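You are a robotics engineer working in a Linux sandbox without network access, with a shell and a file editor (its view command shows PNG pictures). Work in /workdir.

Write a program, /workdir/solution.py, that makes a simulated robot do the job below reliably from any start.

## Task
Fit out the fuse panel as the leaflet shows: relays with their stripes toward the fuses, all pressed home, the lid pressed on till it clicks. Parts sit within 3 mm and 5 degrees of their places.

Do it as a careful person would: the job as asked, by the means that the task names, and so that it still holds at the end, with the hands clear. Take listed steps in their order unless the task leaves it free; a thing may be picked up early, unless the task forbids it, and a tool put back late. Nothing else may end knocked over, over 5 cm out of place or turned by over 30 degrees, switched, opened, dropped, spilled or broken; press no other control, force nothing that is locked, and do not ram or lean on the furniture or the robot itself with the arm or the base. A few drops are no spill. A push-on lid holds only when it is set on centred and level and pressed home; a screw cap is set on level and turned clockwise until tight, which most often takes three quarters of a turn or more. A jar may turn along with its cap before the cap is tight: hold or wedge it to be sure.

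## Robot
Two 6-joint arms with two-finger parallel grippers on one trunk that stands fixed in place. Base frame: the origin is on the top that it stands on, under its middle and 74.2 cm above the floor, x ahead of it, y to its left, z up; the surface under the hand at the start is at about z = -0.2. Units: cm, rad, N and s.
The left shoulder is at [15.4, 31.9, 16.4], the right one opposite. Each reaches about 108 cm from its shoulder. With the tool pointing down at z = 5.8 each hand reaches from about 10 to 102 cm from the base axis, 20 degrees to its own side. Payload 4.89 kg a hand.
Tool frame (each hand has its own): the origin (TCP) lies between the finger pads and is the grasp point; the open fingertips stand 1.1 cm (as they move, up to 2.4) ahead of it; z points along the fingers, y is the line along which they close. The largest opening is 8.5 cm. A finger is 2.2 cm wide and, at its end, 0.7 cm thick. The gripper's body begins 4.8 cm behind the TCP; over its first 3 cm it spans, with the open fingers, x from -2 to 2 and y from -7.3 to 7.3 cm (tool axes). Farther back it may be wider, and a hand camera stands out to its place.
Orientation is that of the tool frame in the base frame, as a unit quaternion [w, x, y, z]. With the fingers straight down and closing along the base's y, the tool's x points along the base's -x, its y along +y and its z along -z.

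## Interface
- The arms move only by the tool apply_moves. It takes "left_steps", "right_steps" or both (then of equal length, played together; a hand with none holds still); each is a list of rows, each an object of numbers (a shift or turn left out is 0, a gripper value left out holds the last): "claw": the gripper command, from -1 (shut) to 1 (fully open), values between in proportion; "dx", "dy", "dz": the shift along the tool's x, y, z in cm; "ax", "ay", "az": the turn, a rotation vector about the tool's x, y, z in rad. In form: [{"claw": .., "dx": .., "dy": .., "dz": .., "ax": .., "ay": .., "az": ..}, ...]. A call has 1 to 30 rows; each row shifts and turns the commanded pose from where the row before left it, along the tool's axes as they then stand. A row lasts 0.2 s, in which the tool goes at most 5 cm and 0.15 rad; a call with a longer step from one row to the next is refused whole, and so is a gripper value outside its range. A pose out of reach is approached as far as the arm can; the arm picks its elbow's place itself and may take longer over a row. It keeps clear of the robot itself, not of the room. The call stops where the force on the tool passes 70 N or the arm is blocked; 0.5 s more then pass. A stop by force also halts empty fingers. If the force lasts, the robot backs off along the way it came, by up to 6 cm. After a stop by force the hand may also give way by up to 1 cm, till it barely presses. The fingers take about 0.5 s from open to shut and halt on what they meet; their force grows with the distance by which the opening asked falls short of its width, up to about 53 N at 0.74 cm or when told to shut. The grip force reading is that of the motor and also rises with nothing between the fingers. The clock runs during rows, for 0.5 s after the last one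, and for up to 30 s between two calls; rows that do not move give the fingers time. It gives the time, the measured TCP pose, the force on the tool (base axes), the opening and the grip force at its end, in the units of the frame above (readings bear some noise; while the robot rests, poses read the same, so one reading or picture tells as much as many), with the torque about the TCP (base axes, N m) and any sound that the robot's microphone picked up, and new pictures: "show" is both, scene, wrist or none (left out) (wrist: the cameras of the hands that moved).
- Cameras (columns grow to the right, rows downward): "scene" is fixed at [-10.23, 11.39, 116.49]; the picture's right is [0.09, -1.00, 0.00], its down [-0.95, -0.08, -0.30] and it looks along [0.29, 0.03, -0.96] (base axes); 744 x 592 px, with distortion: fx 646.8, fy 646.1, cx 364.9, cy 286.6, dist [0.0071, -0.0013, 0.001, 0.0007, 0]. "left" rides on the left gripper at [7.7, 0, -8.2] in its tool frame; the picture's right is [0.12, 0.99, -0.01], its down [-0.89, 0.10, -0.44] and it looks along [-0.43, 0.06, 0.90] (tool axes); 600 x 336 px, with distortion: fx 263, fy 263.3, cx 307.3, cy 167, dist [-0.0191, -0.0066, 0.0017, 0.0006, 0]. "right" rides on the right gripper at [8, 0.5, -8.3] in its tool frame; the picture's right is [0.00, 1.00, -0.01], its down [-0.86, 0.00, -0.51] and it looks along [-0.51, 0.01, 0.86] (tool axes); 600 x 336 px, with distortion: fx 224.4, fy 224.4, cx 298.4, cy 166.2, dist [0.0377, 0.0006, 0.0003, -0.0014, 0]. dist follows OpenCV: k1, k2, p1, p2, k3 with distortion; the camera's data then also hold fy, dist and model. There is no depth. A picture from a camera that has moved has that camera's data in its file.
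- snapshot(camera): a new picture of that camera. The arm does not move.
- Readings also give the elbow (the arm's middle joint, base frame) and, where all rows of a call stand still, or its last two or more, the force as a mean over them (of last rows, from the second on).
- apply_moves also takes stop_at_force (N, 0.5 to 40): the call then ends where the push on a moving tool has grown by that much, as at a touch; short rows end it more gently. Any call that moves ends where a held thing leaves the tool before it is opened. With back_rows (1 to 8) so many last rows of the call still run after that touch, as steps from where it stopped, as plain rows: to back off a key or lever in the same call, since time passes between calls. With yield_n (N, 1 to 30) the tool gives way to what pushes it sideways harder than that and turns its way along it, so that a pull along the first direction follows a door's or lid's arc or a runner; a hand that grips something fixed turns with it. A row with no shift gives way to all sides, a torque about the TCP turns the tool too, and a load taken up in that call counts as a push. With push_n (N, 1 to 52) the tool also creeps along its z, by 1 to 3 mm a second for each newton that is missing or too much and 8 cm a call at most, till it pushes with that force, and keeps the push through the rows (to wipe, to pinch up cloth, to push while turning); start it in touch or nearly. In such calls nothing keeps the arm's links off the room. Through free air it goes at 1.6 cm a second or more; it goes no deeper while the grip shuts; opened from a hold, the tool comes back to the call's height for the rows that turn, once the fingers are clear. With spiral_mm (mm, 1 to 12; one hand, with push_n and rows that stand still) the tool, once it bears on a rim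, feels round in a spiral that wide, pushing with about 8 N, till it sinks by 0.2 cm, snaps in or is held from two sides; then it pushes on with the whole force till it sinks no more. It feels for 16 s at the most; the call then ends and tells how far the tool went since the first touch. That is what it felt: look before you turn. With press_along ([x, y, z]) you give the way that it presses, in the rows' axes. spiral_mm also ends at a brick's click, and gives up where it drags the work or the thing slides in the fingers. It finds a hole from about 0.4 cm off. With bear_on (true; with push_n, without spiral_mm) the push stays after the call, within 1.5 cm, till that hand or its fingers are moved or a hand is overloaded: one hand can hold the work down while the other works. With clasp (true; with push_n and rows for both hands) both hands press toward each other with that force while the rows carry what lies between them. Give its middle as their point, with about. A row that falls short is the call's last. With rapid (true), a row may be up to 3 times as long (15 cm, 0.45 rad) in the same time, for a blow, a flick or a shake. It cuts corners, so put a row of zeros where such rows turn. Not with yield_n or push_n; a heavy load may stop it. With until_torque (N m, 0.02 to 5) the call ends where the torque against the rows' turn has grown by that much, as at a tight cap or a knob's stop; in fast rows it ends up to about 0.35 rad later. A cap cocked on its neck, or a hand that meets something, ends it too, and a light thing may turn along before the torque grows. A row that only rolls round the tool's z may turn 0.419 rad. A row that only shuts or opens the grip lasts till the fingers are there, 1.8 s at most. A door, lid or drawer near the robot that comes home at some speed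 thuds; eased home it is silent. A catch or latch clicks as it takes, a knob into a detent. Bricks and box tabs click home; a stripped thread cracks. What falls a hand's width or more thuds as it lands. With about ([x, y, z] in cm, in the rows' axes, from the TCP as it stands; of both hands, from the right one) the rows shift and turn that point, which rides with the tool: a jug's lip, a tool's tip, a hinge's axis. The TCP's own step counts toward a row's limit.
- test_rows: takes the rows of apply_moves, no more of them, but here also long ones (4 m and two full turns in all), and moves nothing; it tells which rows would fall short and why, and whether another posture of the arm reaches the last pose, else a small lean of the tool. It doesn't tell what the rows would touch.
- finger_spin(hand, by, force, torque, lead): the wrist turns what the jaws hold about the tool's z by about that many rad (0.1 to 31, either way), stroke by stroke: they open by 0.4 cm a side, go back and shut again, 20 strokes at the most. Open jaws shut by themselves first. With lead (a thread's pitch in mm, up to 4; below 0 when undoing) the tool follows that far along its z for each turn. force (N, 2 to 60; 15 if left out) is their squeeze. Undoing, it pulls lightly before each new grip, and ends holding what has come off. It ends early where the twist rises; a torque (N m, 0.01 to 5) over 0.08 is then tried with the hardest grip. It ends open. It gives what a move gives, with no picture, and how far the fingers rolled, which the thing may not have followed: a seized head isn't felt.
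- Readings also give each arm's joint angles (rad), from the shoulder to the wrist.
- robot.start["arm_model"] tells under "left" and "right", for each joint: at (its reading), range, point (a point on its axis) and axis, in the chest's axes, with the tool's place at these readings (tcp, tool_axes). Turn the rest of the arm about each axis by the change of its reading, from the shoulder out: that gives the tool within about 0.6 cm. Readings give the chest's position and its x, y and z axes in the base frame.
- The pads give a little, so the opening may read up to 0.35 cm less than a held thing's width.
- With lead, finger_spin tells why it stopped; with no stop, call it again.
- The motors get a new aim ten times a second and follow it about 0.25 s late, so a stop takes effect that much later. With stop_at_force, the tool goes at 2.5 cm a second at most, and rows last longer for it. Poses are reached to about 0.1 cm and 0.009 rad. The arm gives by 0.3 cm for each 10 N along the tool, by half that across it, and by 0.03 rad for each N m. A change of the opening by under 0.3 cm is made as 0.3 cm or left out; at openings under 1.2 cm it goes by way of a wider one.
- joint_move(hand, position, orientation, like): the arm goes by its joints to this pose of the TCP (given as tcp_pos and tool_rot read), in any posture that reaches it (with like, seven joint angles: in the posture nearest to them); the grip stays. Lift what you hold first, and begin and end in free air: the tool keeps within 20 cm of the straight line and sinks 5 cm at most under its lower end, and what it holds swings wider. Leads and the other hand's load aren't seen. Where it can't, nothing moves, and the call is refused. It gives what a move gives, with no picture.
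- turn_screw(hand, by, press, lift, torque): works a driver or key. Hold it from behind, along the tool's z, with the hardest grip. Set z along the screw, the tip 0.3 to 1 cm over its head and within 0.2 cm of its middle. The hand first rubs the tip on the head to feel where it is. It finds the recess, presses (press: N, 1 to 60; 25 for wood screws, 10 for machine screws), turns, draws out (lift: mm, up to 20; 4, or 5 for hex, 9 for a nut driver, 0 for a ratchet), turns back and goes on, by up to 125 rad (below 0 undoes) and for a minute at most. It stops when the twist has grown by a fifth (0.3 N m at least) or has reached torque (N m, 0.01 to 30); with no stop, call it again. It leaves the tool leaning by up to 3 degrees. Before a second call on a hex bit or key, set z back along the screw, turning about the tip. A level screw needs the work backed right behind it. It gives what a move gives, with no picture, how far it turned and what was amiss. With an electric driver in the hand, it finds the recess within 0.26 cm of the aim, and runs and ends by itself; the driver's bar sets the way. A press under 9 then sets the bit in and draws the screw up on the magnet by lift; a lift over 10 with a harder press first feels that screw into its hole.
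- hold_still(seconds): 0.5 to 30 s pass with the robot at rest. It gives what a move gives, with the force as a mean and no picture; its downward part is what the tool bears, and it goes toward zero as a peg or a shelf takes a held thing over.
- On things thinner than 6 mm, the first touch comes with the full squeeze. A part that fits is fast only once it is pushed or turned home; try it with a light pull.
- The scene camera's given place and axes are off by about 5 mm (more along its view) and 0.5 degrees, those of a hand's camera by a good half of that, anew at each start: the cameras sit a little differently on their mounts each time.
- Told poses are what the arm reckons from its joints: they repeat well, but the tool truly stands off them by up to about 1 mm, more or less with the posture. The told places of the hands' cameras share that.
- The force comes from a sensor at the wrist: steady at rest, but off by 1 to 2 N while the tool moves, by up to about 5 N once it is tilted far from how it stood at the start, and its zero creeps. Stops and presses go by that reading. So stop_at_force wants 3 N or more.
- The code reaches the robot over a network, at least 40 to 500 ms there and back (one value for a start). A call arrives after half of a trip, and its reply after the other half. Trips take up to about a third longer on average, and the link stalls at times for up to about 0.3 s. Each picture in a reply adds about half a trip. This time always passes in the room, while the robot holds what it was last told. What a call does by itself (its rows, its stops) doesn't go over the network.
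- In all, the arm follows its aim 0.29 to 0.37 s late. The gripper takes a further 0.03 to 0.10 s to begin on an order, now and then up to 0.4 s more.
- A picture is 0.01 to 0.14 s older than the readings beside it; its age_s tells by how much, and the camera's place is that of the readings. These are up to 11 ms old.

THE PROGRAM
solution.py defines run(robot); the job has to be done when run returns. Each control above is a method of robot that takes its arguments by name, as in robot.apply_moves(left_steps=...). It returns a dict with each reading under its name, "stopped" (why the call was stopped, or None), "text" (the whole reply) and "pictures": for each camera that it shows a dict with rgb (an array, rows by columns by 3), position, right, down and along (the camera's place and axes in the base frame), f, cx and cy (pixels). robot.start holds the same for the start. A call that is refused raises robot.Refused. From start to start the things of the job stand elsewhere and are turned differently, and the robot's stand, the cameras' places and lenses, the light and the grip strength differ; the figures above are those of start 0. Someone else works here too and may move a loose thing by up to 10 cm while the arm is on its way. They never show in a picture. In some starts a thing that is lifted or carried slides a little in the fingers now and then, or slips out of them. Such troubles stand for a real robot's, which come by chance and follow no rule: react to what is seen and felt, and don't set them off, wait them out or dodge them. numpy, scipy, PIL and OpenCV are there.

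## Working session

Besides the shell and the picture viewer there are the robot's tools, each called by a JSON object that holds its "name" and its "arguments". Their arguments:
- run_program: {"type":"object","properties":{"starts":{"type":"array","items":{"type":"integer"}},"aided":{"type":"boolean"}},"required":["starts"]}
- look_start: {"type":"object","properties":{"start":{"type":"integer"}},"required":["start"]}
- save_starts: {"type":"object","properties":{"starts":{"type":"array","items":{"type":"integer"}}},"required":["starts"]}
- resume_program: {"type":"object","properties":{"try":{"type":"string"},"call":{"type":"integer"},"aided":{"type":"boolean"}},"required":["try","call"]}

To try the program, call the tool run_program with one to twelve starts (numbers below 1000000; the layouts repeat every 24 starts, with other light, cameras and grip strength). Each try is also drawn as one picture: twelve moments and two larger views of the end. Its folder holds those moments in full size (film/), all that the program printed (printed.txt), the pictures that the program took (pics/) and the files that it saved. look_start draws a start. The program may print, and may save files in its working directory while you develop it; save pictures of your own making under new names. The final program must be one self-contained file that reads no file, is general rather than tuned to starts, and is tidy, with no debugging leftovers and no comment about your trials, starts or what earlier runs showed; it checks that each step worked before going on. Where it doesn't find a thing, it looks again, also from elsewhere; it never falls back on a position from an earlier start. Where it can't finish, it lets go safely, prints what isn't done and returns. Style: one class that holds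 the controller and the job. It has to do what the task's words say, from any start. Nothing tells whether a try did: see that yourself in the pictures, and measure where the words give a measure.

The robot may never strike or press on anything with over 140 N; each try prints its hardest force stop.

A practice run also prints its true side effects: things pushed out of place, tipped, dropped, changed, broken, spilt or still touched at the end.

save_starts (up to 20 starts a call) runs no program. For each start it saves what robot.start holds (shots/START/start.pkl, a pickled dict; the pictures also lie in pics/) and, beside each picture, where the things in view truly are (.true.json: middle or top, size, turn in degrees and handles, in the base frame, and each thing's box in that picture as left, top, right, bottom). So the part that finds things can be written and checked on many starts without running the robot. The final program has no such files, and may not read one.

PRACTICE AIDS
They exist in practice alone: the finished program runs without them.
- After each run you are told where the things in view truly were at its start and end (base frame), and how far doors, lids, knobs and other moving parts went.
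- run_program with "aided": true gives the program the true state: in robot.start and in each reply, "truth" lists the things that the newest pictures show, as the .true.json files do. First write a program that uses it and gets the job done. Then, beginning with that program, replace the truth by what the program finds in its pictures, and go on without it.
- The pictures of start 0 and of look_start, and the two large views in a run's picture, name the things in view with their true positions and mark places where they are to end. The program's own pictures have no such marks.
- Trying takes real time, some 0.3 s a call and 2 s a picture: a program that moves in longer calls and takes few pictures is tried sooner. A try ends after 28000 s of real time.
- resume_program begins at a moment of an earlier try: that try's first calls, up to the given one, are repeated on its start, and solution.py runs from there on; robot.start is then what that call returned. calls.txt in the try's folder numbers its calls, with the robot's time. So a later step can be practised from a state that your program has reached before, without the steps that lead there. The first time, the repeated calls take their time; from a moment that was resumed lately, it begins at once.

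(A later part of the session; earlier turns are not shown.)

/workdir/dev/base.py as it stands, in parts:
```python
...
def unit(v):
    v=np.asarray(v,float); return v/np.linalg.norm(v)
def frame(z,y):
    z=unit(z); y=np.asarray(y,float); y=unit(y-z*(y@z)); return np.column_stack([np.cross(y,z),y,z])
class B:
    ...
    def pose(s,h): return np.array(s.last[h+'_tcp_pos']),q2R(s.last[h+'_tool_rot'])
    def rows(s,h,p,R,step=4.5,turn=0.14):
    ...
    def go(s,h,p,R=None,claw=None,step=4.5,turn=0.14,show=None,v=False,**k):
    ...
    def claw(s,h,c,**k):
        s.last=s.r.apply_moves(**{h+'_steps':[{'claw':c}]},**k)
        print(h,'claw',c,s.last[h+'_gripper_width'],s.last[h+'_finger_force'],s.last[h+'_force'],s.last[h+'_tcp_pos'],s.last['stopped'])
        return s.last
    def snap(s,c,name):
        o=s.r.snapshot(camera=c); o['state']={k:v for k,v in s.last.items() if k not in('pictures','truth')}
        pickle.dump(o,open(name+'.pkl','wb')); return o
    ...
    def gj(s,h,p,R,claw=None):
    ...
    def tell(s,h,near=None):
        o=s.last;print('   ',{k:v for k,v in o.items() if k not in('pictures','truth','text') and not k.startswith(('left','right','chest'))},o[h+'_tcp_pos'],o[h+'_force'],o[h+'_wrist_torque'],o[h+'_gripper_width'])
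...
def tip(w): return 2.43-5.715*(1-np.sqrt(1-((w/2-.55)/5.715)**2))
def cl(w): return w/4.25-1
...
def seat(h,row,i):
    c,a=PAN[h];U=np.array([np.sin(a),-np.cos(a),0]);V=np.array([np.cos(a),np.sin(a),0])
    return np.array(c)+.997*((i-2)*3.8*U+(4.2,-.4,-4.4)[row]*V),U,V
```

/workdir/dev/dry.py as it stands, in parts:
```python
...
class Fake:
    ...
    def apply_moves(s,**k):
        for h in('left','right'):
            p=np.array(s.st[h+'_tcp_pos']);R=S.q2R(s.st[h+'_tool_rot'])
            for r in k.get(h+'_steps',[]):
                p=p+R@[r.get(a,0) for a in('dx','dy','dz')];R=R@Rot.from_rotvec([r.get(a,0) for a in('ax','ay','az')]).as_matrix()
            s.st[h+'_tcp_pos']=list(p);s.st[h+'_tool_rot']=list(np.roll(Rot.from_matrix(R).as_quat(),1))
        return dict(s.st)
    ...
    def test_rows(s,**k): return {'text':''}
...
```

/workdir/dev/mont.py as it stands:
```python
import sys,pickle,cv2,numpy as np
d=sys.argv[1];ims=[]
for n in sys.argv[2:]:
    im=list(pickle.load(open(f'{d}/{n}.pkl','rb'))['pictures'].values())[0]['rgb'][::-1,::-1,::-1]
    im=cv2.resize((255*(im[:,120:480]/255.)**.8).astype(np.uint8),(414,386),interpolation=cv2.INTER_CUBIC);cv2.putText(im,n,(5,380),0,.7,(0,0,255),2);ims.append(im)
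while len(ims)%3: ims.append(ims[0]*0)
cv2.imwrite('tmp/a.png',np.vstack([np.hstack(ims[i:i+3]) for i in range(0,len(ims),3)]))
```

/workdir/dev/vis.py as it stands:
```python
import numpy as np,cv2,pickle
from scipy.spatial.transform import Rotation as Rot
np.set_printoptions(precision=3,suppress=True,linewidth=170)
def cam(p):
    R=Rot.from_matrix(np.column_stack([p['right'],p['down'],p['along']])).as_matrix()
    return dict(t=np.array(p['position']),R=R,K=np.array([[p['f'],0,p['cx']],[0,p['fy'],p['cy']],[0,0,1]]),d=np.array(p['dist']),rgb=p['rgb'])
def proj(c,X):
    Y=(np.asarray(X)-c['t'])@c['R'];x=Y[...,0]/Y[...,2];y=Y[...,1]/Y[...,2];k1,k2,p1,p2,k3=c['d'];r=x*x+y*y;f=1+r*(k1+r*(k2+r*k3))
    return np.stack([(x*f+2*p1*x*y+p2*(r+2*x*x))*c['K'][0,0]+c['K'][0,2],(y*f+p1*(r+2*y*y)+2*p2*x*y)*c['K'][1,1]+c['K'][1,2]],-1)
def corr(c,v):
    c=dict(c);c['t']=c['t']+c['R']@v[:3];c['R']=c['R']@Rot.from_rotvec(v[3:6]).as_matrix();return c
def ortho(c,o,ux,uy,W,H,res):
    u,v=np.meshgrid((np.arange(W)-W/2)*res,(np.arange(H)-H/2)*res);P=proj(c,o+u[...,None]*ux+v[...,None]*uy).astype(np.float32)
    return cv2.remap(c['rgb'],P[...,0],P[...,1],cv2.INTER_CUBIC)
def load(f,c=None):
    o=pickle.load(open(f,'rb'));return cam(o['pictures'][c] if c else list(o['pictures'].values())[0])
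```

```bash
cd /workdir && grep -v ' J ' runs/008_start0/printed.txt | sed 's/\] \[[^]]*\] F/] F/; s/ None$//' | grep -v '^None$' | tr -s ' ' | cut -c1-420 | sed -n '3,100p'; python3 dev/mont.py runs/008_start0 a00 b00 a30 b50 a01 b01 b51 l0 l4
```

```text
right claw -1 0.0 41.1 [-0.2, 0.2, 0.1] [46.04, -1.29, 2.87]
right t 8.6 -> [46. -1.33 14.97] err [ 0.02 0.02 -0.04] F [0.1, -0.2, -0.5] w 0.0
every row is in reach
left t 17.4 -> [33. 11.28 21.28] err [0.14 0.2 0.56] F [-1.9, 8.8, 17.2] w 4.25
left claw -1 0.0 41.6 [0.5, 23.5, 12.2] [33.15, 11.85, 21.74]
right claw 0.03529411764705892 4.37 0.0 [3.0, -0.9, 2.0] [33.04, 8.79, 21.2]
right t 21.3 -> [33. 5.22 24.78] err [-0.03 -0.04 -0.02] F [3.5, -1.2, 2.0] w 4.4
left t 29.9 -> [33.77 10.91 8.4 ] err [ 0.04 -0.01 0. ] F [-0.2, -0.3, 0.4] w 0.0
 {'stopped': None, 'time': 48.8, 'the left tool went since the first touch': [-0.21, -0.37, 0.0]} [33.6, 10.52, 6.19] [3.1, -0.5, 8.1] [0.05, 0.05, 0.02] 0.0
real 13.637093782424927
left claw -0.05882352941176472 4.0 0.1 [0.6, 0.2, 0.5] [33.59, 10.53, 6.17]
left t 51.7 -> [33.77 10.91 15.83] err [-0.19 0.05 -0.31] F [0.0, -0.6, -0.3] w 4.0
[]
right t 59.7 -> [34.98 -7.61 2.97] err [0.04 0.07 0.02] F [0.6, 0.5, 1.3] w 3.97
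right claw -1 2.79 53.0 [0.0, 0.4, 1.9] [35.02, -7.54, 2.94]
right t 62.3 -> [34.98 -7.61 14.97] err [-0.01 -0. -0.06] F [0.9, 0.1, -0.8] w 2.79
every row is in reach
left t 69.7 -> [33. 11.28 21.28] err [-0.16 -0.01 -0.25] F [-0.3, -0.5, 0.3] w 4.0
left claw -1 2.79 53.0 [-0.2, -0.5, 2.0] [32.84, 11.25, 21.08]
right claw 0.03529411764705892 4.43 0.0 [2.9, -0.9, 1.6] [33.0, 8.68, 21.18]
right t 73.2 -> [33. 5.22 24.78] err [ 0.01 0.01 -0.1 ] F [3.1, -0.3, 2.4] w 4.43
left t 82.4 -> [31.8 -0.32 8.4 ] err [-0.13 0.06 -0.28] F [-0.1, 0.0, 0.6] w 2.79
 {'stopped': None, 'time': 99.7, 'the left tool went since the first touch': [0.06, 0.2, 0.0]} [31.74, -0.13, 8.0] [0.5, -1.4, 7.2] [0.14, -0.11, 0.0] 2.79
real 14.638795375823975
left t 102.1 -> [31.74 -0.13 11. ] err [-0.02 0.03 -0.34] F [0.0, -0.5, -0.1] w 2.79
 {'stopped': None, 'time': 102.1} [31.72, -0.1, 10.66] [0.0, -0.5, -0.1] [0.05, -0.02, 0.02] 2.79
left t 103.2 -> [31.8 -0.32 13.1 ] err [-0.05 0.06 -0.38] F [0.1, -0.3, 0.1] w 2.79
left t 110.3 -> [31.78 -0.47 8.4 ] err [-0.11 0.09 -0.37] F [-0.4, -0.4, 0.6] w 2.79
left t 111.2 -> [31.78 -0.47 8.1 ] err [ 0.03 0.07 -0.1 ] F [-1.2, 0.6, 7.5] w 2.79
left t 112.1 -> [31.78 -0.47 7.9 ] err [0.05 0. 0.1 ] F [-1.3, 1.4, 13.0] w 2.79
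left t 113.1 -> [31.78 -0.47 7.7 ] err [ 0.06 -0.01 0.3 ] F [0.0, 0.5, 17.4] w 2.79
left t 114.0 -> [31.78 -0.47 7.5 ] err [ 0.07 -0.01 0.5 ] F [-1.1, 1.6, 23.0] w 2.79
left t 114.9 -> [31.78 -0.47 7.3 ] err [ 0.08 -0.02 0.7 ] F [-2.1, 2.8, 27.7] w 2.79
left t 115.8 -> [31.78 -0.47 7.1 ] err [ 0.09 -0.01 0.89] F [-3.1, 4.4, 33.0] w 2.79
left t 116.7 -> [31.78 -0.47 6.8 ] err [ 0.11 -0.01 1.09] F [-4.2, 4.2, 36.1] w 2.79
left t 117.6 -> [31.78 -0.47 6.5 ] err [ 0.1 -0.04 1.11] F [-4.5, 3.5, 36.3] w 2.79
left t 118.5 -> [31.78 -0.47 6.2 ] err [ 0.08 -0.08 1.06] F [-4.6, 3.6, 35.7] w 2.79
left t 119.5 -> [31.78 -0.47 5.9 ] err [ 0.07 -0.08 1.07] F [-4.2, 0.5, 36.0] w 2.76
left t 120.4 -> [31.78 -0.47 5.6 ] err [ 0.08 -0.08 1.08] F [-4.3, 0.9, 36.9] w 2.76
left claw -0.05882352941176472 4.0 0.1 [-0.3, -0.5, 0.6] [31.87, -0.53, 6.67]
left t 123.7 -> [31.78 -0.47 15.83] err [-0.15 0.08 -1.41] F [0.3, -1.0, -0.7] w 4.0
[{'name': 'cube relay', 'centre': [32.2, 0.0, 5.4], 'size': [2.8, 2.8, 3.7], 'yaw': -13.0, 'tilt': 19, 'foot_top_z': [3.1, 7.8]}]
right t 133.9 -> [ 35.5 -22.6 7.73] err [ 0.02 0. -0.11] F [1.1, -0.2, -0.1] w 4.03
right claw -1 1.61 52.6 [0.5, 0.4, 0.1] [35.51, -22.6, 7.61]
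right t 136.9 -> [ 35.5 -22.6 17.73] err [-0.06 -0.02 -0.05] F [0.4, 0.3, -1.5] w 1.61
right t 139.8 -> [28.87 7.76 17.73] err [-0. 0.08 -0.1 ] F [0.7, -0.3, -1.4] w 1.61
right t 141.6 -> [28.87 7.76 12.73] err [ 0.01 0.02 -0.08] F [0.4, -0.2, -1.2] w 1.61
None [0.03, 0.07, 0.01]
right t 142.5 -> [28.87 7.76 12.13] err [ 0.02 0.02 -0.1 ] F [0.9, 0.3, -1.3] w 1.61
None [-0.08, 0.1, 0.01]
right t 143.4 -> [28.87 7.76 11.83] err [ 0.02 0.05 -0.13] F [1.1, 0.6, -0.9] w 1.61
None [-0.1, 0.14, 0.02]
right t 144.3 -> [28.87 7.76 11.53] err [-0. 0.01 -0.07] F [0.7, 0.3, -0.6] w 1.61
None [-0.05, 0.1, 0.02]
right t 145.2 -> [28.87 7.76 11.23] err [ 0.02 0.03 -0.09] F [0.4, 0.0, -0.6] w 1.61
None [-0.03, 0.05, 0.02]
right t 146.2 -> [28.87 7.76 10.93] err [0.02 0.04 0.07] F [0.1, 0.4, 2.7] w 1.61
None [-0.17, 0.03, 0.01]
right t 147.1 -> [28.87 7.76 10.63] err [0.01 0.1 0.31] F [-1.1, 1.5, 9.2] w 1.61
None [-0.38, 0.04, 0.02]
right t 148.0 -> [28.87 7.76 10.33] err [0.04 0.16 0.49] F [-1.9, 4.6, 13.0] w 1.61
None [-0.33, 0.13, -0.04]
right t 148.9 -> [28.87 7.76 10.03] err [0.03 0.22 0.67] F [-2.5, 5.6, 16.2] w 1.61
None [-0.28, 0.08, 0.06]
right t 149.8 -> [28.87 7.76 9.73] err [0.04 0.24 0.94] F [-0.7, 2.6, 22.8] w 1.61
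None [-0.26, 0.17, 0.05]
right t 150.7 -> [28.87 7.76 9.43] err [0.05 0.24 1.24] F [-1.6, -0.1, 30.4] w 1.61
None [-0.17, 0.18, 0.04]
right t 151.7 -> [28.87 7.76 9.13] err [0.07 0.24 1.52] F [-2.1, -2.0, 37.3] w 1.61
None [-0.1, 0.21, 0.04]
right t 152.6 -> [28.87 7.76 8.83] err [0.08 0.26 1.61] F [-3.1, -2.7, 39.8] w 1.61
None [-0.03, 0.21, 0.05]
right t 153.6 -> [28.87 7.76 8.53] err [0.09 0.27 1.64] F [-4.1, -1.2, 41.3] w 1.61
None [0.02, 0.27, 0.05]
right claw -0.05882352941176472 4.0 0.1 [0.9, 0.1, 0.2] [28.95, 8.03, 10.17]
right t 157.5 -> [28.87 7.76 23.84] err [-0.04 -0.15 -1.72] F [0.3, 0.3, -0.3] w 4.0
[{'name': 'panel lid', 'centre': [28.9, 7.9, 6.3], 'size': [20.8, 14.2, 6.8], 'yaw': 81.0, 'tilt': 3, 'foot_top_z': [2.4, 10.2]}]
 
```

View /workdir/tmp/a.png

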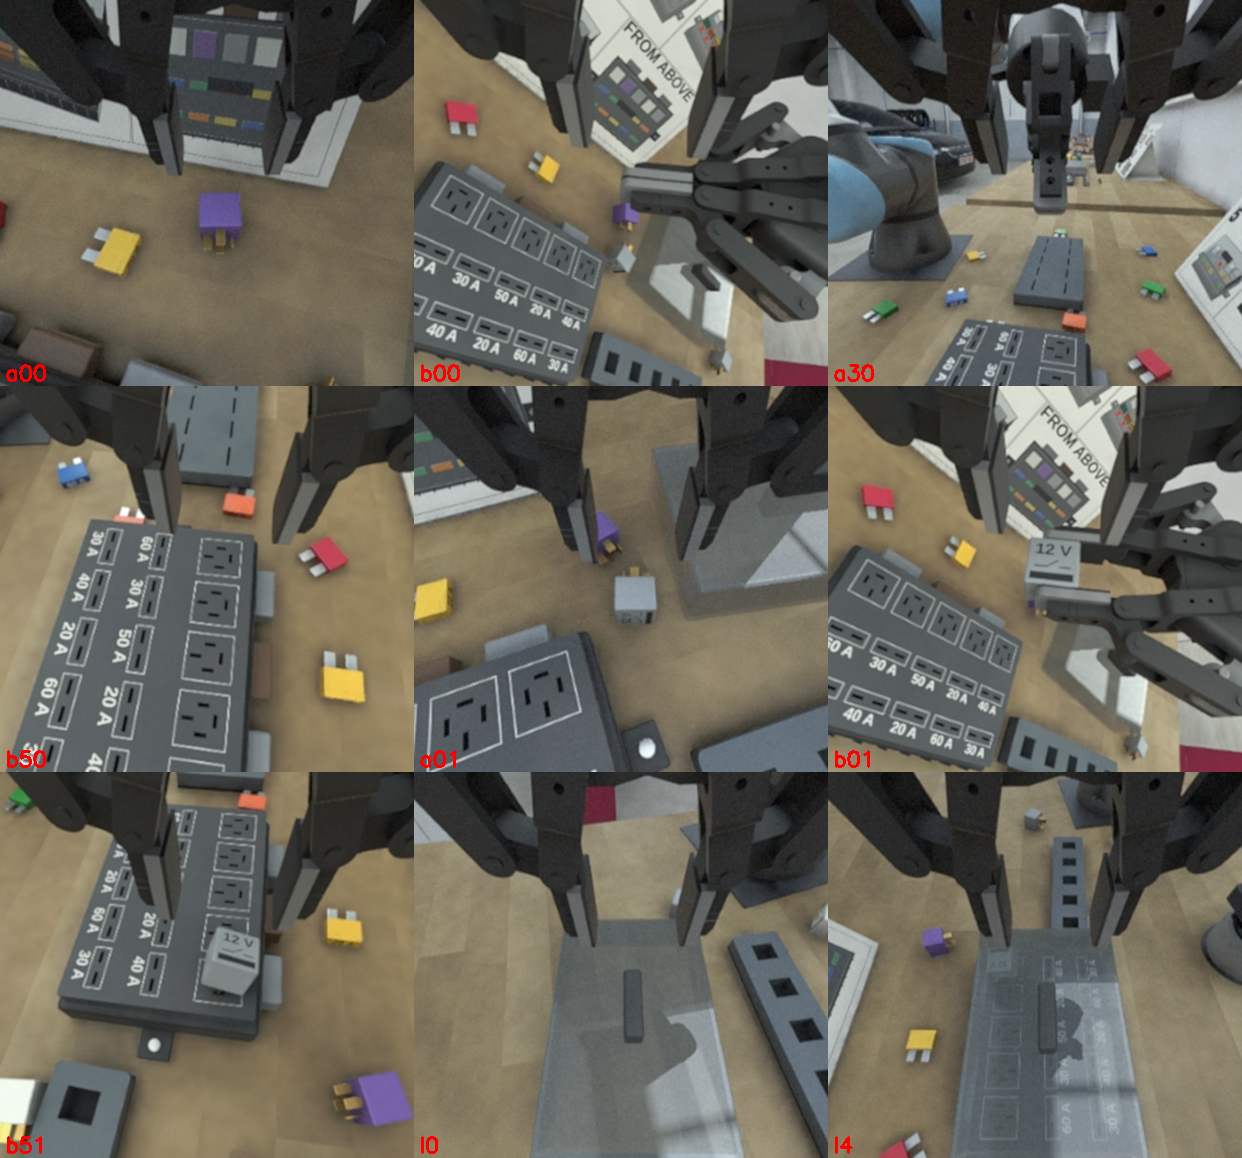

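```bash
cd /workdir && cat dev/kin.py dev/base.py - > solution.py <<'EOF'
def probe(b,s,L,U,V,offs):
    for du,dv in offs:
        p=s+du*U+dv*V
        b.go('left',p+[0,0,L+.3]);o=b.go('left',p+[0,0,L-.6],step=.15);e=np.array(o['left_tcp_pos'])-s
        print('PROBE',du,dv,'-> u %.2f v %.2f depth %.2f'%(e@U,e@V,L-e[2]),o['left_force'],o.get('heard'))
        b.go('left',p+[0,0,L+.3],step=.5)
def run(robot):
    b=B(robot);t0=time.time()
    D=frame([0,0,-1],[0,1,0])
    b.go('right',[35,0,30],D)
    offs=[(0,0),(.1,0),(-.1,0),(.2,0),(-.2,0),(.3,0),(-.3,0),(0,.1),(0,-.1),(0,.2),(0,-.2),(0,.3),(0,-.3)]
    a=np.array([np.cos(np.radians(-29)),np.sin(np.radians(-29)),0]);head=np.array([35.5,-7.9,1.2])-1.85*a
    RA=frame([0,0,-1],-np.cross([0,0,-1],a))
    pA=head+2.5*a+[0,0,-.9+tip(2.8)]
    b.gj('right',pA+[0,0,7],RA,claw=cl(4.0))
    b.go('right',pA,step=1);b.claw('right',-1);b.snap('right','a1')
    b.go('right',pA+[0,0,12])
    H=np.array([33,10,20.]);zA=unit([0,1,-1]);a=unit([0,-1,-1]);RA=frame(zA,-np.cross(zA,a))
    b.gj('right',H+2.5*a-zA*(tip(2.8)-.9),RA)
    RB=frame(a,[1,0,0]);pB=H+1.2*a-tip(2.8)*a
    b.gj('left',pB-5*a,RB,claw=cl(4.0));b.snap('left','b0')
    print('TEST',robot.test_rows(left_steps=b.rows('left',pB,RB,step=.5))['text'])
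    b.go('left',pB,step=1);b.snap('right','a2')
    b.claw('left',-1);b.claw('right',cl(4.4))
    b.go('right',b.cmd['right'][0]-5*zA);b.snap('left','b2');b.snap('right','a3')
    b.gj('right',[35,-30,25],D)
    s,U,V=seat('left',0,4);R=frame([0,0,-1],V)
    L=3.7-1.2+tip(2.8)
    b.gj('left',s+[0,0,L+8],R);probe(b,s,L,U,V,offs);b.go('left',s+.3*U+[0,0,L+.3]);b.snap('left','b3')
    print('SPIRAL',b.last['time']);b.last=robot.apply_moves(left_steps=[{'dx':0}]*3,push_n=32,spiral_mm=4);b.tell('left')
    b.cmd['left']=b.pose('left');b.claw('left',cl(4));b.go('left',s+[0,0,8],R);b.cmd['left']=b.pose('left');b.claw('left',-1);b.snap('left','b4')
    b.go('left',s+[0,0,6.5],R)
    for d in(1,.5,0,-.3,-.6,-.9,-1.2,-1.5):
        o=b.go('left',s+[0,0,2.5+2.4+d]);print('PRESS',d,o['left_tcp_pos'],o['left_force'],o.get('heard'))
    b.go('left',s+[0,0,15]);b.gj('left',[35,40,25],D)
    a=np.array([np.cos(np.radians(80)),np.sin(np.radians(80)),0]);body=np.array([43,6.1,.25])-.63*a
    RA=frame([0,0,-1],np.cross([0,0,-1],a))
    pA=body+[0,0,-.45+.1+tip(2.9)]
    b.gj('right',pA+[0,0,12],RA,claw=cl(4.4))
    b.go('right',pA,step=2);b.claw('right',-1)
    b.go('right',pA+[0,0,12])
    H=np.array([33,10,16.]);zA=unit([0,1,-1]);a=unit([0,-1,-1]);RA=frame(zA,np.cross(zA,a))
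    b.gj('right',H-zA*(tip(2.9)-.35),RA)
    RB=frame(a,zA);pB=H-1.08*a+1.5*a-tip(.9)*a
    b.gj('left',pB-6*a,RB,claw=cl(2.2))
    b.go('left',pB,step=1)
    b.claw('left',-1);b.claw('right',cl(4.4))
    b.go('right',b.cmd['right'][0]-4*zA)
    b.gj('right',[35,-30,25],D)
    s,U,V=seat('left',1,3);R=frame([0,0,-1],V)
    L=3.43-1.5+tip(.9)
    b.gj('left',s+[0,0,L+5],R);probe(b,s,L,U,V,offs);b.go('left',s+[0,0,L+.3])
    print('PUSH',b.last['time']);b.last=robot.apply_moves(left_steps=[{'dx':0}]*3,push_n=30);b.tell('left')
    b.cmd['left']=b.pose('left');b.claw('left',cl(2));b.go('left',s+[0,0,15],R);b.cmd['left']=b.pose('left');b.gj('left',[35,40,25],D)
    u=np.array([np.cos(np.radians(70)),np.sin(np.radians(70)),0]);R=frame([0,0,-1],np.cross([0,0,-1],u))
    p=np.array([35.5,-22.6,6.6-1.5+tip(1.6)])
    b.gj('right',p+[0,0,10],R,claw=cl(3));b.go('right',p+[0,0,1]);print('TOUCH');b.go('right',p-[0,0,2],step=.2,stop_at_force=4);b.tell('right');b.go('right',p+[0,0,.5],R);b.cmd['right']=b.pose('right');b.go('right',p,R);b.claw('right',-1);b.snap('right','l1')
    b.go('right',p+[0,0,10],step=2);s,U,V=seat('right',1,2);s=s+.4*V;R=frame([0,0,-1],V)
    b.go('right',[s[0],s[1],p[2]+10],R,step=3);b.snap('right','l2');s[2]=0
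    for du,dv in offs:
        q=s+du*U+dv*V
        b.go('right',q+[0,0,p[2]+4.4]);o=b.go('right',q+[0,0,p[2]+3.4],step=.15);e=np.array(o['right_tcp_pos'])-s
        print('PROBE',du,dv,'-> u %.2f v %.2f h %.2f'%(e@U,e@V,e[2]-p[2]),o['right_force'],o['right_wrist_torque'],o.get('heard'));b.go('right',q+[0,0,p[2]+4.4])
    for d in(4.4,3.8,3.2,2.9,2.6,2.3,2,1.7,1.4,1.1,.8):
        o=b.go('right',[s[0],s[1],p[2]+d],R,step=1.5);print('PRESS',d,round(o['right_tcp_pos'][2]-p[2],2),o['right_force'],o.get('heard'),o['right_wrist_torque'])
        if o['right_force'][2]>50: break
    b.claw('right',cl(4));b.go('right',s+[0,0,20]);o=b.snap('right','l4')
    print('TRUE',[(t['centre'],t['yaw'],t['tilt'],t['foot_top_z']) for t in o['truth'] if t['centre'][2]>3])
    print(' '*3000)
EOF
python3 -m py_compile solution.py
```

```text
(no output)
```

{"name": "run_program", "arguments": {"starts": [0], "aided": true}}

```text
start 0: the program ran to its end; ended at 274 s after 195 calls; force stops 0; side effects: none; picture: runs/009_start0/film.png
truly, at the start (base frame, cm): blade fuse middle [43.0, 6.1, 0.3], turned -10.0 degrees; blade fuse middle [49.4, 29.4, 0.3], turned 141.0 degrees; blade fuse middle [10.2, 24.3, 0.3], turned 152.0 degrees; blade fuse middle [36.9, 51.4, 0.3], turned 166.0 degrees; blade fuse middle [36.8, 22.9, 0.3], turned -14.0 degrees; blade fuse middle [26.1, 20.7, 0.3], turned -10.0 degrees; blade fuse middle [43.6, 16.3, 0.3], turned 116.0 degrees; blade fuse middle [53.6, 42.6, 0.3], turned 92.0 degrees; cube relay middle [8.8, -25.6, 1.2], turned 131.0 degrees; cube relay middle [18.3, -8.0, 1.2], turned 48.0 degrees; cube relay middle [45.4, -1.4, 1.2], turned -173.0 degrees; cube relay middle [35.5, -7.9, 1.2], turned -29.0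 degrees; cube relay middle [23.6, -34.3, 1.2], turned 140.0 degrees; panel lid middle [35.5, -22.6, 3.2], turned 70.0 degrees; fuse panel leaflet middle [62.6, 11.2, 13.8], turned -97.0 degrees; fuse holder middle [34.8, 35.7, 0.8], turned -99.0 degrees
truly, at the end (base frame, cm): blade fuse middle [19.5, 40.2, 0.3], turned -63.0 degrees; blade fuse middle [27.9, 4.1, 4.8], turned 81.0 degrees; blade fuse middle [49.4, 29.4, 0.3], turned 141.0 degrees; blade fuse middle [10.2, 24.3, 0.3], turned 152.0 degrees; blade fuse middle [36.9, 51.4, 0.3], turned 166.0 degrees; blade fuse middle [36.8, 22.9, 0.3], turned -14.0 degrees; blade fuse middle [26.1, 20.7, 0.3], turned -10.0 degrees; blade fuse middle [43.6, 16.3, 0.3], turned 116.0 degrees; blade fuse middle [53.6, 42.6, 0.3], turned 92.0 degrees; cube relay middle [8.8, -25.6, 1.2], turned 131.0 degrees; cube relay middle [18.3, -8.0, 1.2], turned 48.0 degrees; cube relay middle [45.4, -1.4, 1.2], turned -173.0 degrees; cube relay middle [31.8, -0.3, 4.6], turned -100.0 degrees; cube relay middle [23.6, -34.3, 1.2], turned 140.0 degrees; panel lid middle [28.8, 7.8, 5.8], turned 81.0 degrees; fuse holder middle [34.8, 35.7, 0.8], turned -99.0 degrees
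```

```bash
cd /workdir && R=$(ls -d runs/* | tail -1); grep -E '^(PROBE|PRESS|TRUE|SPIRAL|PUSH|TEST|    \{)' $R/printed.txt | cut -c1-260; grep -A4 TOUCH $R/printed.txt | cut -c1-220;  python3 dev/mont.py $R b0 a2 a3 b3 b4 l2
```

```text
TEST every row is in reach
PROBE 0 0 -> u 0.15 v 0.02 depth 0.40 [-1.7, -2.7, 7.5] None
PROBE 0.1 0 -> u 0.15 v 0.00 depth 0.36 [-1.0, -1.8, 5.6] None
PROBE -0.1 0 -> u -0.00 v 0.14 depth 0.04 [0.1, -0.9, 14.2] None
PROBE 0.2 0 -> u 0.22 v 0.01 depth 0.40 [-1.6, 0.8, 7.9] None
PROBE -0.2 0 -> u -0.12 v 0.09 depth 0.02 [-0.4, -0.9, 15.2] None
PROBE 0.3 0 -> u 0.28 v 0.01 depth 0.44 [-1.6, 5.1, 7.2] None
PROBE -0.3 0 -> u -0.23 v 0.10 depth 0.12 [-1.1, 0.8, 16.3] None
PROBE 0 0.1 -> u 0.14 v 0.03 depth 0.44 [-5.0, -3.1, 7.0] None
PROBE 0 -0.1 -> u 0.16 v -0.06 depth 0.47 [-0.3, -3.0, 7.8] None
PROBE 0 0.2 -> u 0.09 v 0.31 depth 0.13 [-1.3, 1.5, 15.1] None
PROBE 0 -0.2 -> u 0.16 v -0.05 depth 0.44 [2.2, -3.5, 6.5] None
PROBE 0 0.3 -> u 0.11 v 0.42 depth 0.12 [-0.4, 0.9, 15.0] None
PROBE 0 -0.3 -> u 0.14 v -0.10 depth 0.45 [4.4, -4.5, 6.9] None
SPIRAL 82.0
    {'stopped': 'stopped in row 3 (left hand): it sank and bears again, or is held from two sides; the commanded pose is now the measured one', 'time': 86.4, 'the left tool went since the first touch': [-0.03, 0.03, -0.84], 'heard': 'snap', 'stopped in row 3 (
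PRESS 1 [31.83, -0.34, 9.68] [-0.3, -0.7, 0.4] None
PRESS 0.5 [31.81, -0.35, 9.15] [-0.2, -0.1, 0.0] None
PRESS 0 [31.82, -0.33, 8.8] [-0.5, -0.4, 3.3] None
PRESS -0.3 [31.82, -0.33, 8.8] [-2.0, 0.9, 10.8] None
PRESS -0.6 [31.82, -0.33, 8.79] [-3.6, 2.8, 18.5] None
PRESS -0.9 [31.83, -0.32, 8.79] [-5.4, 4.9, 26.3] None
PRESS -1.2 [31.83, -0.32, 8.78] [-6.9, 6.3, 34.0] None
PRESS -1.5 [31.83, -0.32, 8.78] [-8.4, 7.9, 42.0] None
PROBE 0 0 -> u 0.05 v 0.00 depth 0.44 [-3.5, 0.8, 4.7] None
PROBE 0.1 0 -> u 0.09 v 0.00 depth 0.39 [-1.5, 4.3, 6.9] None
PROBE -0.1 0 -> u 0.01 v -0.00 depth 0.46 [-2.2, -0.9, 3.7] None
PROBE 0.2 0 -> u 0.28 v 0.07 depth 0.20 [-1.0, 1.7, 10.9] None
PROBE -0.2 0 -> u -0.06 v -0.00 depth 0.41 [-2.4, -2.3, 5.5] None
PROBE 0.3 0 -> u 0.39 v 0.12 depth 0.18 [-2.1, -1.9, 10.8] None
PROBE -0.3 0 -> u -0.20 v 0.09 depth 0.18 [-1.8, 1.3, 11.7] None
PROBE 0 0.1 -> u 0.11 v 0.18 depth 0.20 [-1.8, 0.8, 12.3] None
PROBE 0 -0.1 -> u 0.06 v -0.00 depth 0.46 [-0.1, 1.1, 5.2] None
PROBE 0 0.2 -> u 0.10 v 0.32 depth 0.19 [-2.0, 1.0, 12.2] None
PROBE 0 -0.2 -> u 0.04 v -0.05 depth 0.44 [1.6, 0.2, 3.8] None
PROBE 0 0.3 -> u 0.11 v 0.42 depth 0.20 [-1.3, -1.7, 10.4] None
PROBE 0 -0.3 -> u 0.08 v -0.16 depth 0.20 [-1.8, 1.3, 12.5] None
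PUSH 185.5
    {'stopped': None, 'time': 186.8} [27.84, 4.07, 7.25] [-5.0, 2.5, 15.5] [0.08, 0.17, -0.09] 0.87
    {'stopped': "stopped in row 9 (right hand): the force on the tool changed by as much as was asked; the commanded pose now lies on the row's line, as far along as the tool got", 'time': 200.8, 'stopped in row 9 (right hand)': "the force on the tool changed 
PROBE 0 0 -> u -0.03 v -0.07 h 3.46 [1.5, 2.8, 0.3] [0.29, 0.03, -0.05] None
PROBE 0.1 0 -> u 0.09 v -0.04 h 3.57 [2.5, 1.0, 2.6] [0.32, 0.05, 0.02] None
PROBE -0.1 0 -> u -0.11 v -0.10 h 3.44 [1.1, 0.0, -0.3] [0.0, 0.07, -0.03] None
PROBE 0.2 0 -> u 0.21 v -0.06 h 3.70 [0.9, -2.9, 4.2] [0.36, 0.12, 0.05] None
PROBE -0.2 0 -> u -0.11 v -0.08 h 3.51 [0.8, -0.5, 0.0] [-0.02, -0.07, -0.08] None
PROBE 0.3 0 -> u 0.29 v -0.06 h 3.72 [1.5, -2.2, 3.2] [0.25, 0.13, 0.12] None
PROBE -0.3 0 -> u -0.21 v -0.10 h 3.58 [1.0, -2.9, 0.0] [-0.22, 0.02, -0.12] None
PROBE 0 0.1 -> u -0.02 v -0.02 h 3.62 [1.1, 1.0, -0.3] [0.03, 0.19, -0.01] None
PROBE 0 -0.1 -> u 0.01 v -0.12 h 3.66 [2.5, 0.5, 1.0] [0.11, -0.1, 0.0] None
PROBE 0 0.2 -> u -0.01 v 0.06 h 3.64 [-0.8, 0.6, -0.6] [0.08, 0.12, -0.04] None
PROBE 0 -0.2 -> u 0.01 v -0.26 h 3.81 [2.8, -0.9, 2.3] [0.04, -0.05, 0.15] None
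PROBE 0 0.3 -> u -0.00 v 0.14 h 3.80 [-0.7, 0.2, 3.0] [-0.16, 0.24, -0.07] None
PROBE 0 -0.3 -> u 0.00 v -0.40 h 3.90 [0.0, 0.0, 5.2] [-0.3, 0.05, -0.09] None
PRESS 4.4 4.65 [0.6, -0.2, -1.4] None [0.0, 0.09, -0.02]
PRESS 3.8 4.06 [0.7, 0.0, -0.8] None [-0.01, 0.1, 0.0]
PRESS 3.2 3.53 [2.1, 1.7, 0.3] None [0.11, 0.09, -0.13]
PRESS 2.9 3.21 [1.2, 1.3, -0.2] None [0.07, 0.03, -0.11]
PRESS 2.6 2.9 [1.4, 2.8, 0.9] None [0.26, 0.06, -0.1]
PRESS 2.3 2.76 [1.1, 2.6, 3.9] None [-0.08, 0.04, -0.05]
PRESS 2 2.67 [2.0, 2.4, 8.2] None [-0.01, 0.08, -0.06]
PRESS 1.7 2.57 [2.5, 4.6, 11.9] snap [-0.05, 0.2, -0.08]
PRESS 1.4 2.57 [0.0, 1.3, 18.9] None [-0.24, -0.01, -0.05]
PRESS 1.1 2.56 [-1.3, 2.5, 26.0] None [-0.25, 0.19, -0.09]
PRESS 0.8 2.56 [-2.6, -0.4, 33.4] None [-0.13, 0.2, -0.07]
TRUE [([27.9, 4.1, 4.8], 81.0, 0, [3.1, 6.5]), ([31.8, -0.3, 4.6], -100.0, 0, [2.7, 6.4]), ([28.8, 7.8, 5.8], 81.0, 0, [2.5, 9.2]), ([62.6, 11.2, 13.8], -97.0, 0, [-0.2, 27.7])]
TOUCH
right t 200.8 -> [ 35.5  -22.6    5.52] err [-0.07  0.08  1.46] [ 0.003  0.002 -0.006] F [-0.1, 0.2, 1.0] w 3.04 stopped in row 9 (right hand): the force on the tool changed by as much as was asked; the commanded pose no
    {'stopped': "stopped in row 9 (right hand): the force on the tool changed by as much as was asked; the commanded pose now lies on the row's line, as far along as the tool got", 'time': 200.8, 'stopped in row 9 (right
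right t 201.7 -> [ 35.5  -22.6    8.02] err [-0.01 -0.01  0.02] [-0.003  0.     0.001] F [-0.1, 0.3, 0.5] w 3.04 None
right t 202.6 -> [ 35.5  -22.6    7.52] err [ 0.01  0.   -0.04] [0.004 0.001 0.001] F [1.3, 0.2, 0.1] w 3.04 None
```

View /workdir/tmp/a.png

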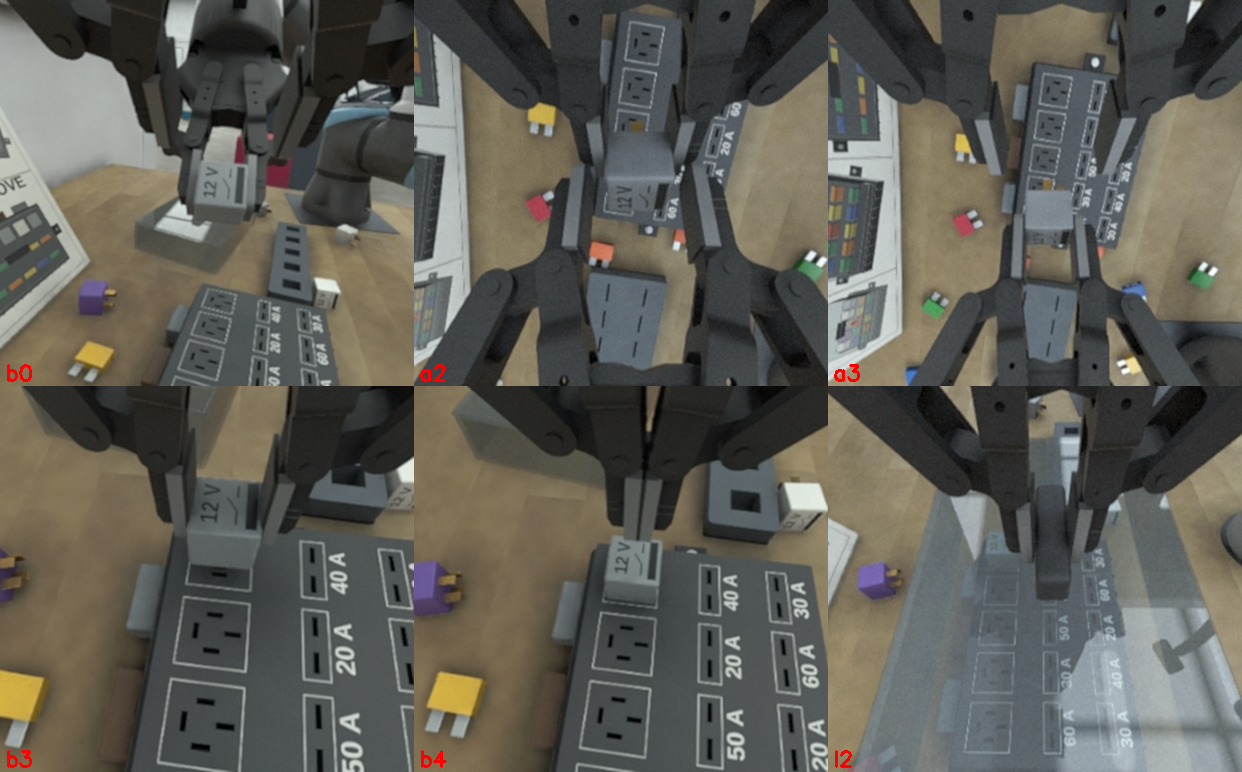

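```bash
cd /workdir && mkdir -p src
cat > src/00_head.py <<'EOF'
"""Fit out the fuse panel as its leaflet shows.

One hand picks a part up as it lies, the other takes it over by its head and plugs it in.
Lengths are in cm, angles in rad, forces in N; poses are 4 x 4 matrices in the base frame.
"""
from itertools import product
from types import SimpleNamespace as Item

import cv2
import numpy as np
from numpy.linalg import inv, norm
from scipy.optimize import least_squares, linear_sum_assignment
from scipy.spatial.transform import Rotation

X, Y, Z = np.eye(3)
HANDS = ("left", "right")
OTHER = {"left": "right", "right": "left"}
INWARD = {"left": -1, "right": 1}
ROW_KEYS = ("dx", "dy", "dz", "ax", "ay", "az")
STILL = {"dx": 0.0}
WIDEST = 8.5

# Joint limits, narrowed so that the arm keeps away from its singular postures.
JOINT_LOW = np.array([-1.7, -1.3, 0.35, -1.0, 0.35, -2.95])
JOINT_HIGH = np.array([2.6, 1.6, 2.75, 4.6, 2.7, 2.95])
JOINT_COST = np.array([2.0, 2.0, 1.5, 1.0, 1.0, 1.0])

# The kit at scale 1. A part's frame has its origin on the head, z along the pins, x along the
# row and y away from a relay's stripe. The panel's frame lies on its top, y toward the relays.
PITCH = 3.8
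ROWS = (4.2, -0.4, -4.4)
PANEL_HEIGHT = 4.0
LEDGE_HEIGHT = 2.6
OUTLINE = {"relay": (3.12, 3.12), "fuse": (3.165, 1.165)}
BODY = {"relay": (2.8, 2.8, 2.53), "fuse": (2.92, 0.89, 2.16), "lid": (6.0, 1.6, 2.0),
        "fuse holder": (21.0, 10.0, 2.0), "relay holder": (22.6, 5.2, 2.0)}
BELOW_BODY = {"relay": (1.8, 2.0, 1.17), "fuse": (2.5, 0.2, 1.27), "lid": (20.85, 14.25, 4.8)}
SEATS = [(row, column) for row in range(3) for column in range(5)]
EOF
cat > src/05_math.py <<'EOF'


def unit(v):
    v = np.asarray(v, float)
    return v / (norm(v, axis=-1, keepdims=True) + 1e-12)


def dot(a, b):
    return np.sum(a * b, axis=-1)


def grid(*axes):
    """All combinations of the given values, one in each row."""
    return np.stack(np.meshgrid(*axes, indexing="ij"), -1).reshape(-1, len(axes)).astype(float)


def shift(offset):
    offset = np.asarray(offset, float)
    pose = np.tile(np.eye(4), offset.shape[:-1] + (1, 1))
    pose[..., :3, 3] = offset
    return pose


def turn(vector):
    vector = np.asarray(vector, float)
    pose = shift(np.zeros_like(vector))
    pose[..., :3, :3] = Rotation.from_rotvec(vector.reshape(-1, 3)).as_matrix().reshape(vector.shape + (3,))
    return pose


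def spin(axis, angle):
    return turn(np.multiply.outer(angle, axis))


def frame(origin, z, y):
    """The pose with this z axis whose y axis is nearest to the one given."""
    origin, z, y = np.broadcast_arrays(origin, unit(z), y)
    x = unit(np.cross(y, z))
    pose = shift(origin)
    pose[..., :3, :3] = np.stack([x, np.cross(z, x), z], -1)
    return pose


def carry(pose, points):
    """Points (k x 3) of a frame, seen from outside it."""
    return np.asarray(points) @ np.swapaxes(pose[..., :3, :3], -1, -2) + pose[..., None, :3, 3]


def step_between(a, b):
    """The shift and the rotation vector that lead from pose a to pose b, in the axes of a."""
    step = inv(a) @ b
    return step[:3, 3], Rotation.from_matrix(step[:3, :3]).as_rotvec()


def box(pose, middle, size):
    return pose @ shift(middle), np.asarray(size, float) / 2


def box_distance(points, boxes):
    """The signed distance of each point from the nearest box."""
    nearest = np.full(points.shape[:-1], np.inf)
    for pose, half in boxes:
        beyond = np.abs((points - pose[:3, 3]) @ pose[:3, :3]) - half
        nearest = np.minimum(nearest, norm(np.maximum(beyond, 0), axis=-1) + np.minimum(beyond.max(-1), 0))
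    return nearest


def ball_gap(a, b):
    """The least gap between two sets of balls (x, y, z, radius)."""
    p, q = a[..., :3], b[..., :3]
    squared = dot(p, p)[..., :, None] + dot(q, q)[..., None, :] - 2 * p @ np.swapaxes(q, -1, -2)
    return (np.sqrt(np.maximum(squared, 0)) - a[..., :, None, 3] - b[..., None, :, 3]).min((-1, -2))


def carry_balls(pose, balls):
    centres = carry(pose, balls[:, :3])
    return np.concatenate([centres, np.broadcast_to(balls[:, 3:], centres.shape[:-1] + (1,))], -1)
EOF
cat > src/10_body.py <<'EOF'


class FusePanelFitter:
    """The controller of both arms and the job. A step that does not work out raises RuntimeError."""

    def __init__(self, robot):
        self.robot = robot
        self.reply = robot.start
        self.random = np.random.default_rng(0)
        self.aim = {hand: self.tool(hand) for hand in HANDS}
        self.mounts = {hand: [inv(self.tool(hand)) @ self.told_pose(robot.start["pictures"][hand])] for hand in HANDS}
        self.lens = {hand: np.eye(4) for hand in HANDS}
        self.rays = {}
        self.held = {hand: None for hand in HANDS}
        self.clicks = 0
        self.scale = 1.0
        self.table = 0.0
        self.panel = None
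        self.panel_for = {}
        self.leaflet = None
        self.things = []
        self.plan = {}
        self.seated = {}
        self.lid_on = False

    # ------------------------------------------------------------------ the robot's shape

    def tool(self, hand):
        pose = shift(self.reply[hand + "_tcp_pos"])
        pose[:3, :3] = Rotation.from_quat(np.roll(self.reply[hand + "_tool_rot"], -1)).as_matrix()
        return pose

    def joints(self, hand):
        return np.delete(self.reply[hand + "_joint angles"], 2)

    def opening(self, hand):
        return float(np.clip(self.reply[hand + "_gripper_width"], 0, WIDEST))

    @staticmethod
    def tip(opening):
        """How far the fingertips stand ahead of the TCP; the fingers swing on links."""
        return np.sqrt(5.715 ** 2 - (opening / 2 - 0.55) ** 2) - 3.285

    def shoulder(self, hand):
        return np.add(self.robot.start["arm_model"][hand]["point"][0], self.robot.start["chest position"])

    def forward(self, hand, joints):
        """The tool's pose and the corners of the arm's links at these joint angles."""
        side = INWARD[hand]
        pan, lift, elbow, pitch, yaw, roll = np.moveaxis(np.asarray(joints)[..., None], -2, 0)
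        out = np.cos(pan) * X + side * np.sin(pan) * Y
        across = side * np.cross(Z, out)
        root = self.shoulder(hand) + 0 * out
        knee = root + 42.5 * (np.sin(lift) * out + np.cos(lift) * Z)
        wrist = knee + 39.2 * (np.sin(lift + elbow) * out + np.cos(lift + elbow) * Z)
        slope = lift + elbow - pitch
        link = np.cos(slope) * out - np.sin(slope) * Z
        z = np.cos(yaw) * across - np.sin(yaw) * (np.cos(slope) * Z + np.sin(slope) * out)
        x = -np.cos(roll) * link - side * np.sin(roll) * np.cross(z, link)
        bend = wrist + 13.4 * across
        hub = bend + 10 * link
        corners = [root - 11 * Z, root, root + 14 * across, knee + 14 * across, knee, wrist, wrist - 1.5 * across,
                   bend, bend - 2 * link, hub, hub - 2 * z, hub + 9 * z]
        return frame(hub + 24.2 * z, z, np.cross(z, x)), np.stack(corners, -2)

    def inverse(self, hand, pose):
        """The joint angles for tool poses, and whether each pose is in reach."""
        side = INWARD[hand]
        x, z = pose[..., :3, 0], pose[..., :3, 2]
        hub = pose[..., :3, 3] - 24.2 * z - self.shoulder(hand)
        radius = norm(hub[..., :2], axis=-1)
        pan = side * np.arctan2(hub[..., 1], hub[..., 0]) - np.arcsin(13.4 / np.maximum(radius, 13.4))
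        out = np.multiply.outer(np.cos(pan), X) + side * np.multiply.outer(np.sin(pan), Y)
        yaw = np.arccos(np.clip(side * dot(z, np.cross(Z, out)), -1, 1))
        slope = np.arctan2(-dot(z, out), -z[..., 2])
        link = np.cos(slope)[..., None] * out - np.multiply.outer(np.sin(slope), Z)
        ahead, above = dot(hub - 10 * link, out), (hub - 10 * link)[..., 2]
        elbow = np.arccos(np.clip((ahead ** 2 + above ** 2 - 42.5 ** 2 - 39.2 ** 2) / (2 * 42.5 * 39.2), -1, 1))
        lift = np.arctan2(ahead, above) - np.arctan2(39.2 * np.sin(elbow), 42.5 + 39.2 * np.cos(elbow))
        pitch = (lift + elbow - slope + 1.3) % (2 * np.pi) - 1.3
        roll = np.arctan2(-side * dot(np.cross(z, link), x), -dot(link, x))
        joints = np.stack([pan, lift, elbow, pitch, yaw, roll], -1)
        return joints, (radius > 17) & np.all((joints > JOINT_LOW) & (joints < JOINT_HIGH), -1)

    def hand_balls(self, opening, fine=False):
        """The gripper and its camera as balls in the tool frame; fine ones follow the fingers closely."""
        tip, jaw = self.tip(opening), opening / 2
        balls = [(0, 0, -13, 4.2), (0, 0, -10.6, 4.2), (0, 0, -7.5, 2.9), (8.5, 0, -9.4, 2.7), (5.3, 0, -10.5, 1.3)]
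        knuckle = np.array([0, 5.3, -6.3 - 0.28 * opening, 1.6])
        finger = [(0, 2.2, -7.8, 2.4), *np.linspace((0, jaw + 2, tip - 5.3, 1.5), knuckle, 4 if fine else 3)]
        if fine:
            finger += [(x, jaw + y, tip - 0.15, 0.15) for x in np.linspace(-0.95, 0.95, 7) for y in (0.15, 0.6)]
            finger += [(x, jaw + y, tip - z, 0.35) for x in np.linspace(-0.78, 0.78, 4)
                       for y, first in ((0.37, 0.55), (1.05, 1.15)) for z in np.arange(first, 3.8, 0.6)]
            finger += [(x, jaw + 0.8, tip - 4.4, 0.8) for x in (-1.2, 0, 1.2)]
            finger += [(x, jaw / 2 + 1, tip / 2 - 6, 0.9) for x in (-1.1, 1.1)]
        else:
            finger += [(0, jaw + 0.6, tip - 0.9, 1.3), (0, jaw + 0.7, tip - 2.5, 1.4), (0, jaw + 0.8, tip - 4.6, 2)]
        return np.vstack([balls, finger, np.multiply(finger, (1, -1, 1, 1))])

    def body(self, hand, joints, opening=None, fine=False):
        """An arm as balls, in groups from its root to its hand."""
        tool, corners = self.forward(hand, joints)

        def link(first, count, *radii):
            share = np.linspace(0, 1, count)[:, None]
            centres = corners[..., first, None, :] * (1 - share) + corners[..., first + 1, None, :] * share
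            radius = np.interp(share, np.linspace(0, 1, len(radii)), radii)
            return np.concatenate([centres, np.broadcast_to(radius, centres.shape[:-1] + (1,))], -1)

        groups = Item(root=np.concatenate([link(0, 3, 7.8, 6.8), link(1, 3, 6.8, 7.5), link(2, 9, 6.5, 5, 5, 5, 6.5)], -2),
                      forearm=np.concatenate([link(3, 3, 7.5, 6.5), link(4, 9, 6, 4.6, 4.4, 4.4, 4.6)], -2),
                      knuckle=link(6, 4, 4.8),
                      wrist=np.concatenate([link(8, 4, 4.8), link(10, 4, 4.8, 4.2)], -2),
                      hand=carry_balls(tool, self.hand_balls(self.opening(hand) if opening is None else opening, fine)))
        groups.all = np.concatenate(list(vars(groups).values()), -2)
        groups.tool, groups.hub = tool, corners[..., 9, :]
        return groups

    @staticmethod
    def mast():
        """The camera mast between the arms, as balls."""
        return np.vstack([[(0, 0, 2, 6.2)], np.linspace((-8, 0, 10, 4), (5.5, 0, 10, 3.4), 5),
                          np.linspace((0, 0, 13, 3.2), (-16, 0, 85, 3.6), 18), [(-10, 0, 95, 12)]])
EOF
cat > dev/build.sh <<'EOF'
#!/bin/bash
# usage: build.sh [hook]
cd /workdir; cat src/*.py > dev/sol.py
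if [ -n "$1" ]; then cat dev/sol.py dev/$1.py > solution.py; else cp dev/sol.py solution.py; fi
python3 -m py_compile solution.py
EOF
chmod +x dev/build.sh
cat > src/30_camera.py <<'EOF'

    # ------------------------------------------------------------------ cameras

    @staticmethod
    def told_pose(picture):
        return frame(picture["position"], picture["along"], picture["down"])
EOF
dev/build.sh; python3 -c "
import sys;sys.path.insert(0,'dev')
from vis import *
import sol
ims=[]
for s in (5,17,24,21):
    d=pickle.load(open(f'shots/{s}/start.pkl','rb'));J=sol.FusePanelFitter(sol.Item(start=d));c=cam(d['pictures']['scene'])
    if s==21:
        o=pickle.load(open('runs/006_start0/m1.pkl','rb'));J.reply=o['state'];c=cam(o['pictures']['left'])
    im=c['rgb'][:,:,::-1].copy()
    for h in sol.HANDS:
        q,ok=J.inverse(h,J.tool(h));print(np.abs(q-J.joints(h)).max(),ok,end=' ')
    for b in np.vstack([J.body(h,J.joints(h),fine=True).all for h in sol.HANDS]+[J.mast()]):
        z=(b[:3]-c['t'])@c['R'][:,2]
        if z>b[3]+1 and z>.5*np.linalg.norm(b[:3]-c['t']): cv2.circle(im,tuple(map(int,proj(c,b[:3]))),int(c['K'][0,0]*b[3]/z),(0,255,0),1)
    for y in(-42,42):
        if s!=21: cv2.polylines(im,[proj(c,np.array([[-4,y-10,0],[16,y-10,0],[16,y+10,0],[-4,y+10,0]])).astype(np.int32)],True,(0,0,255))
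    o=np.zeros((592,744,3),np.uint8);o[:im.shape[0],:im.shape[1]]=im;ims.append(o)
cv2.imwrite('tmp/a.png',np.vstack([np.hstack(ims[:2]),np.hstack(ims[2:])])[:1100])
"
```

```text
0.0011865874640223095 True 0.0009455455589825745 True 0.0016840342548070097 True 0.0015543274395610762 True 0.001112218286472233 True 0.0013831733223566012 True 0.001508212394147293 True 0.00087479178217853 True 
```

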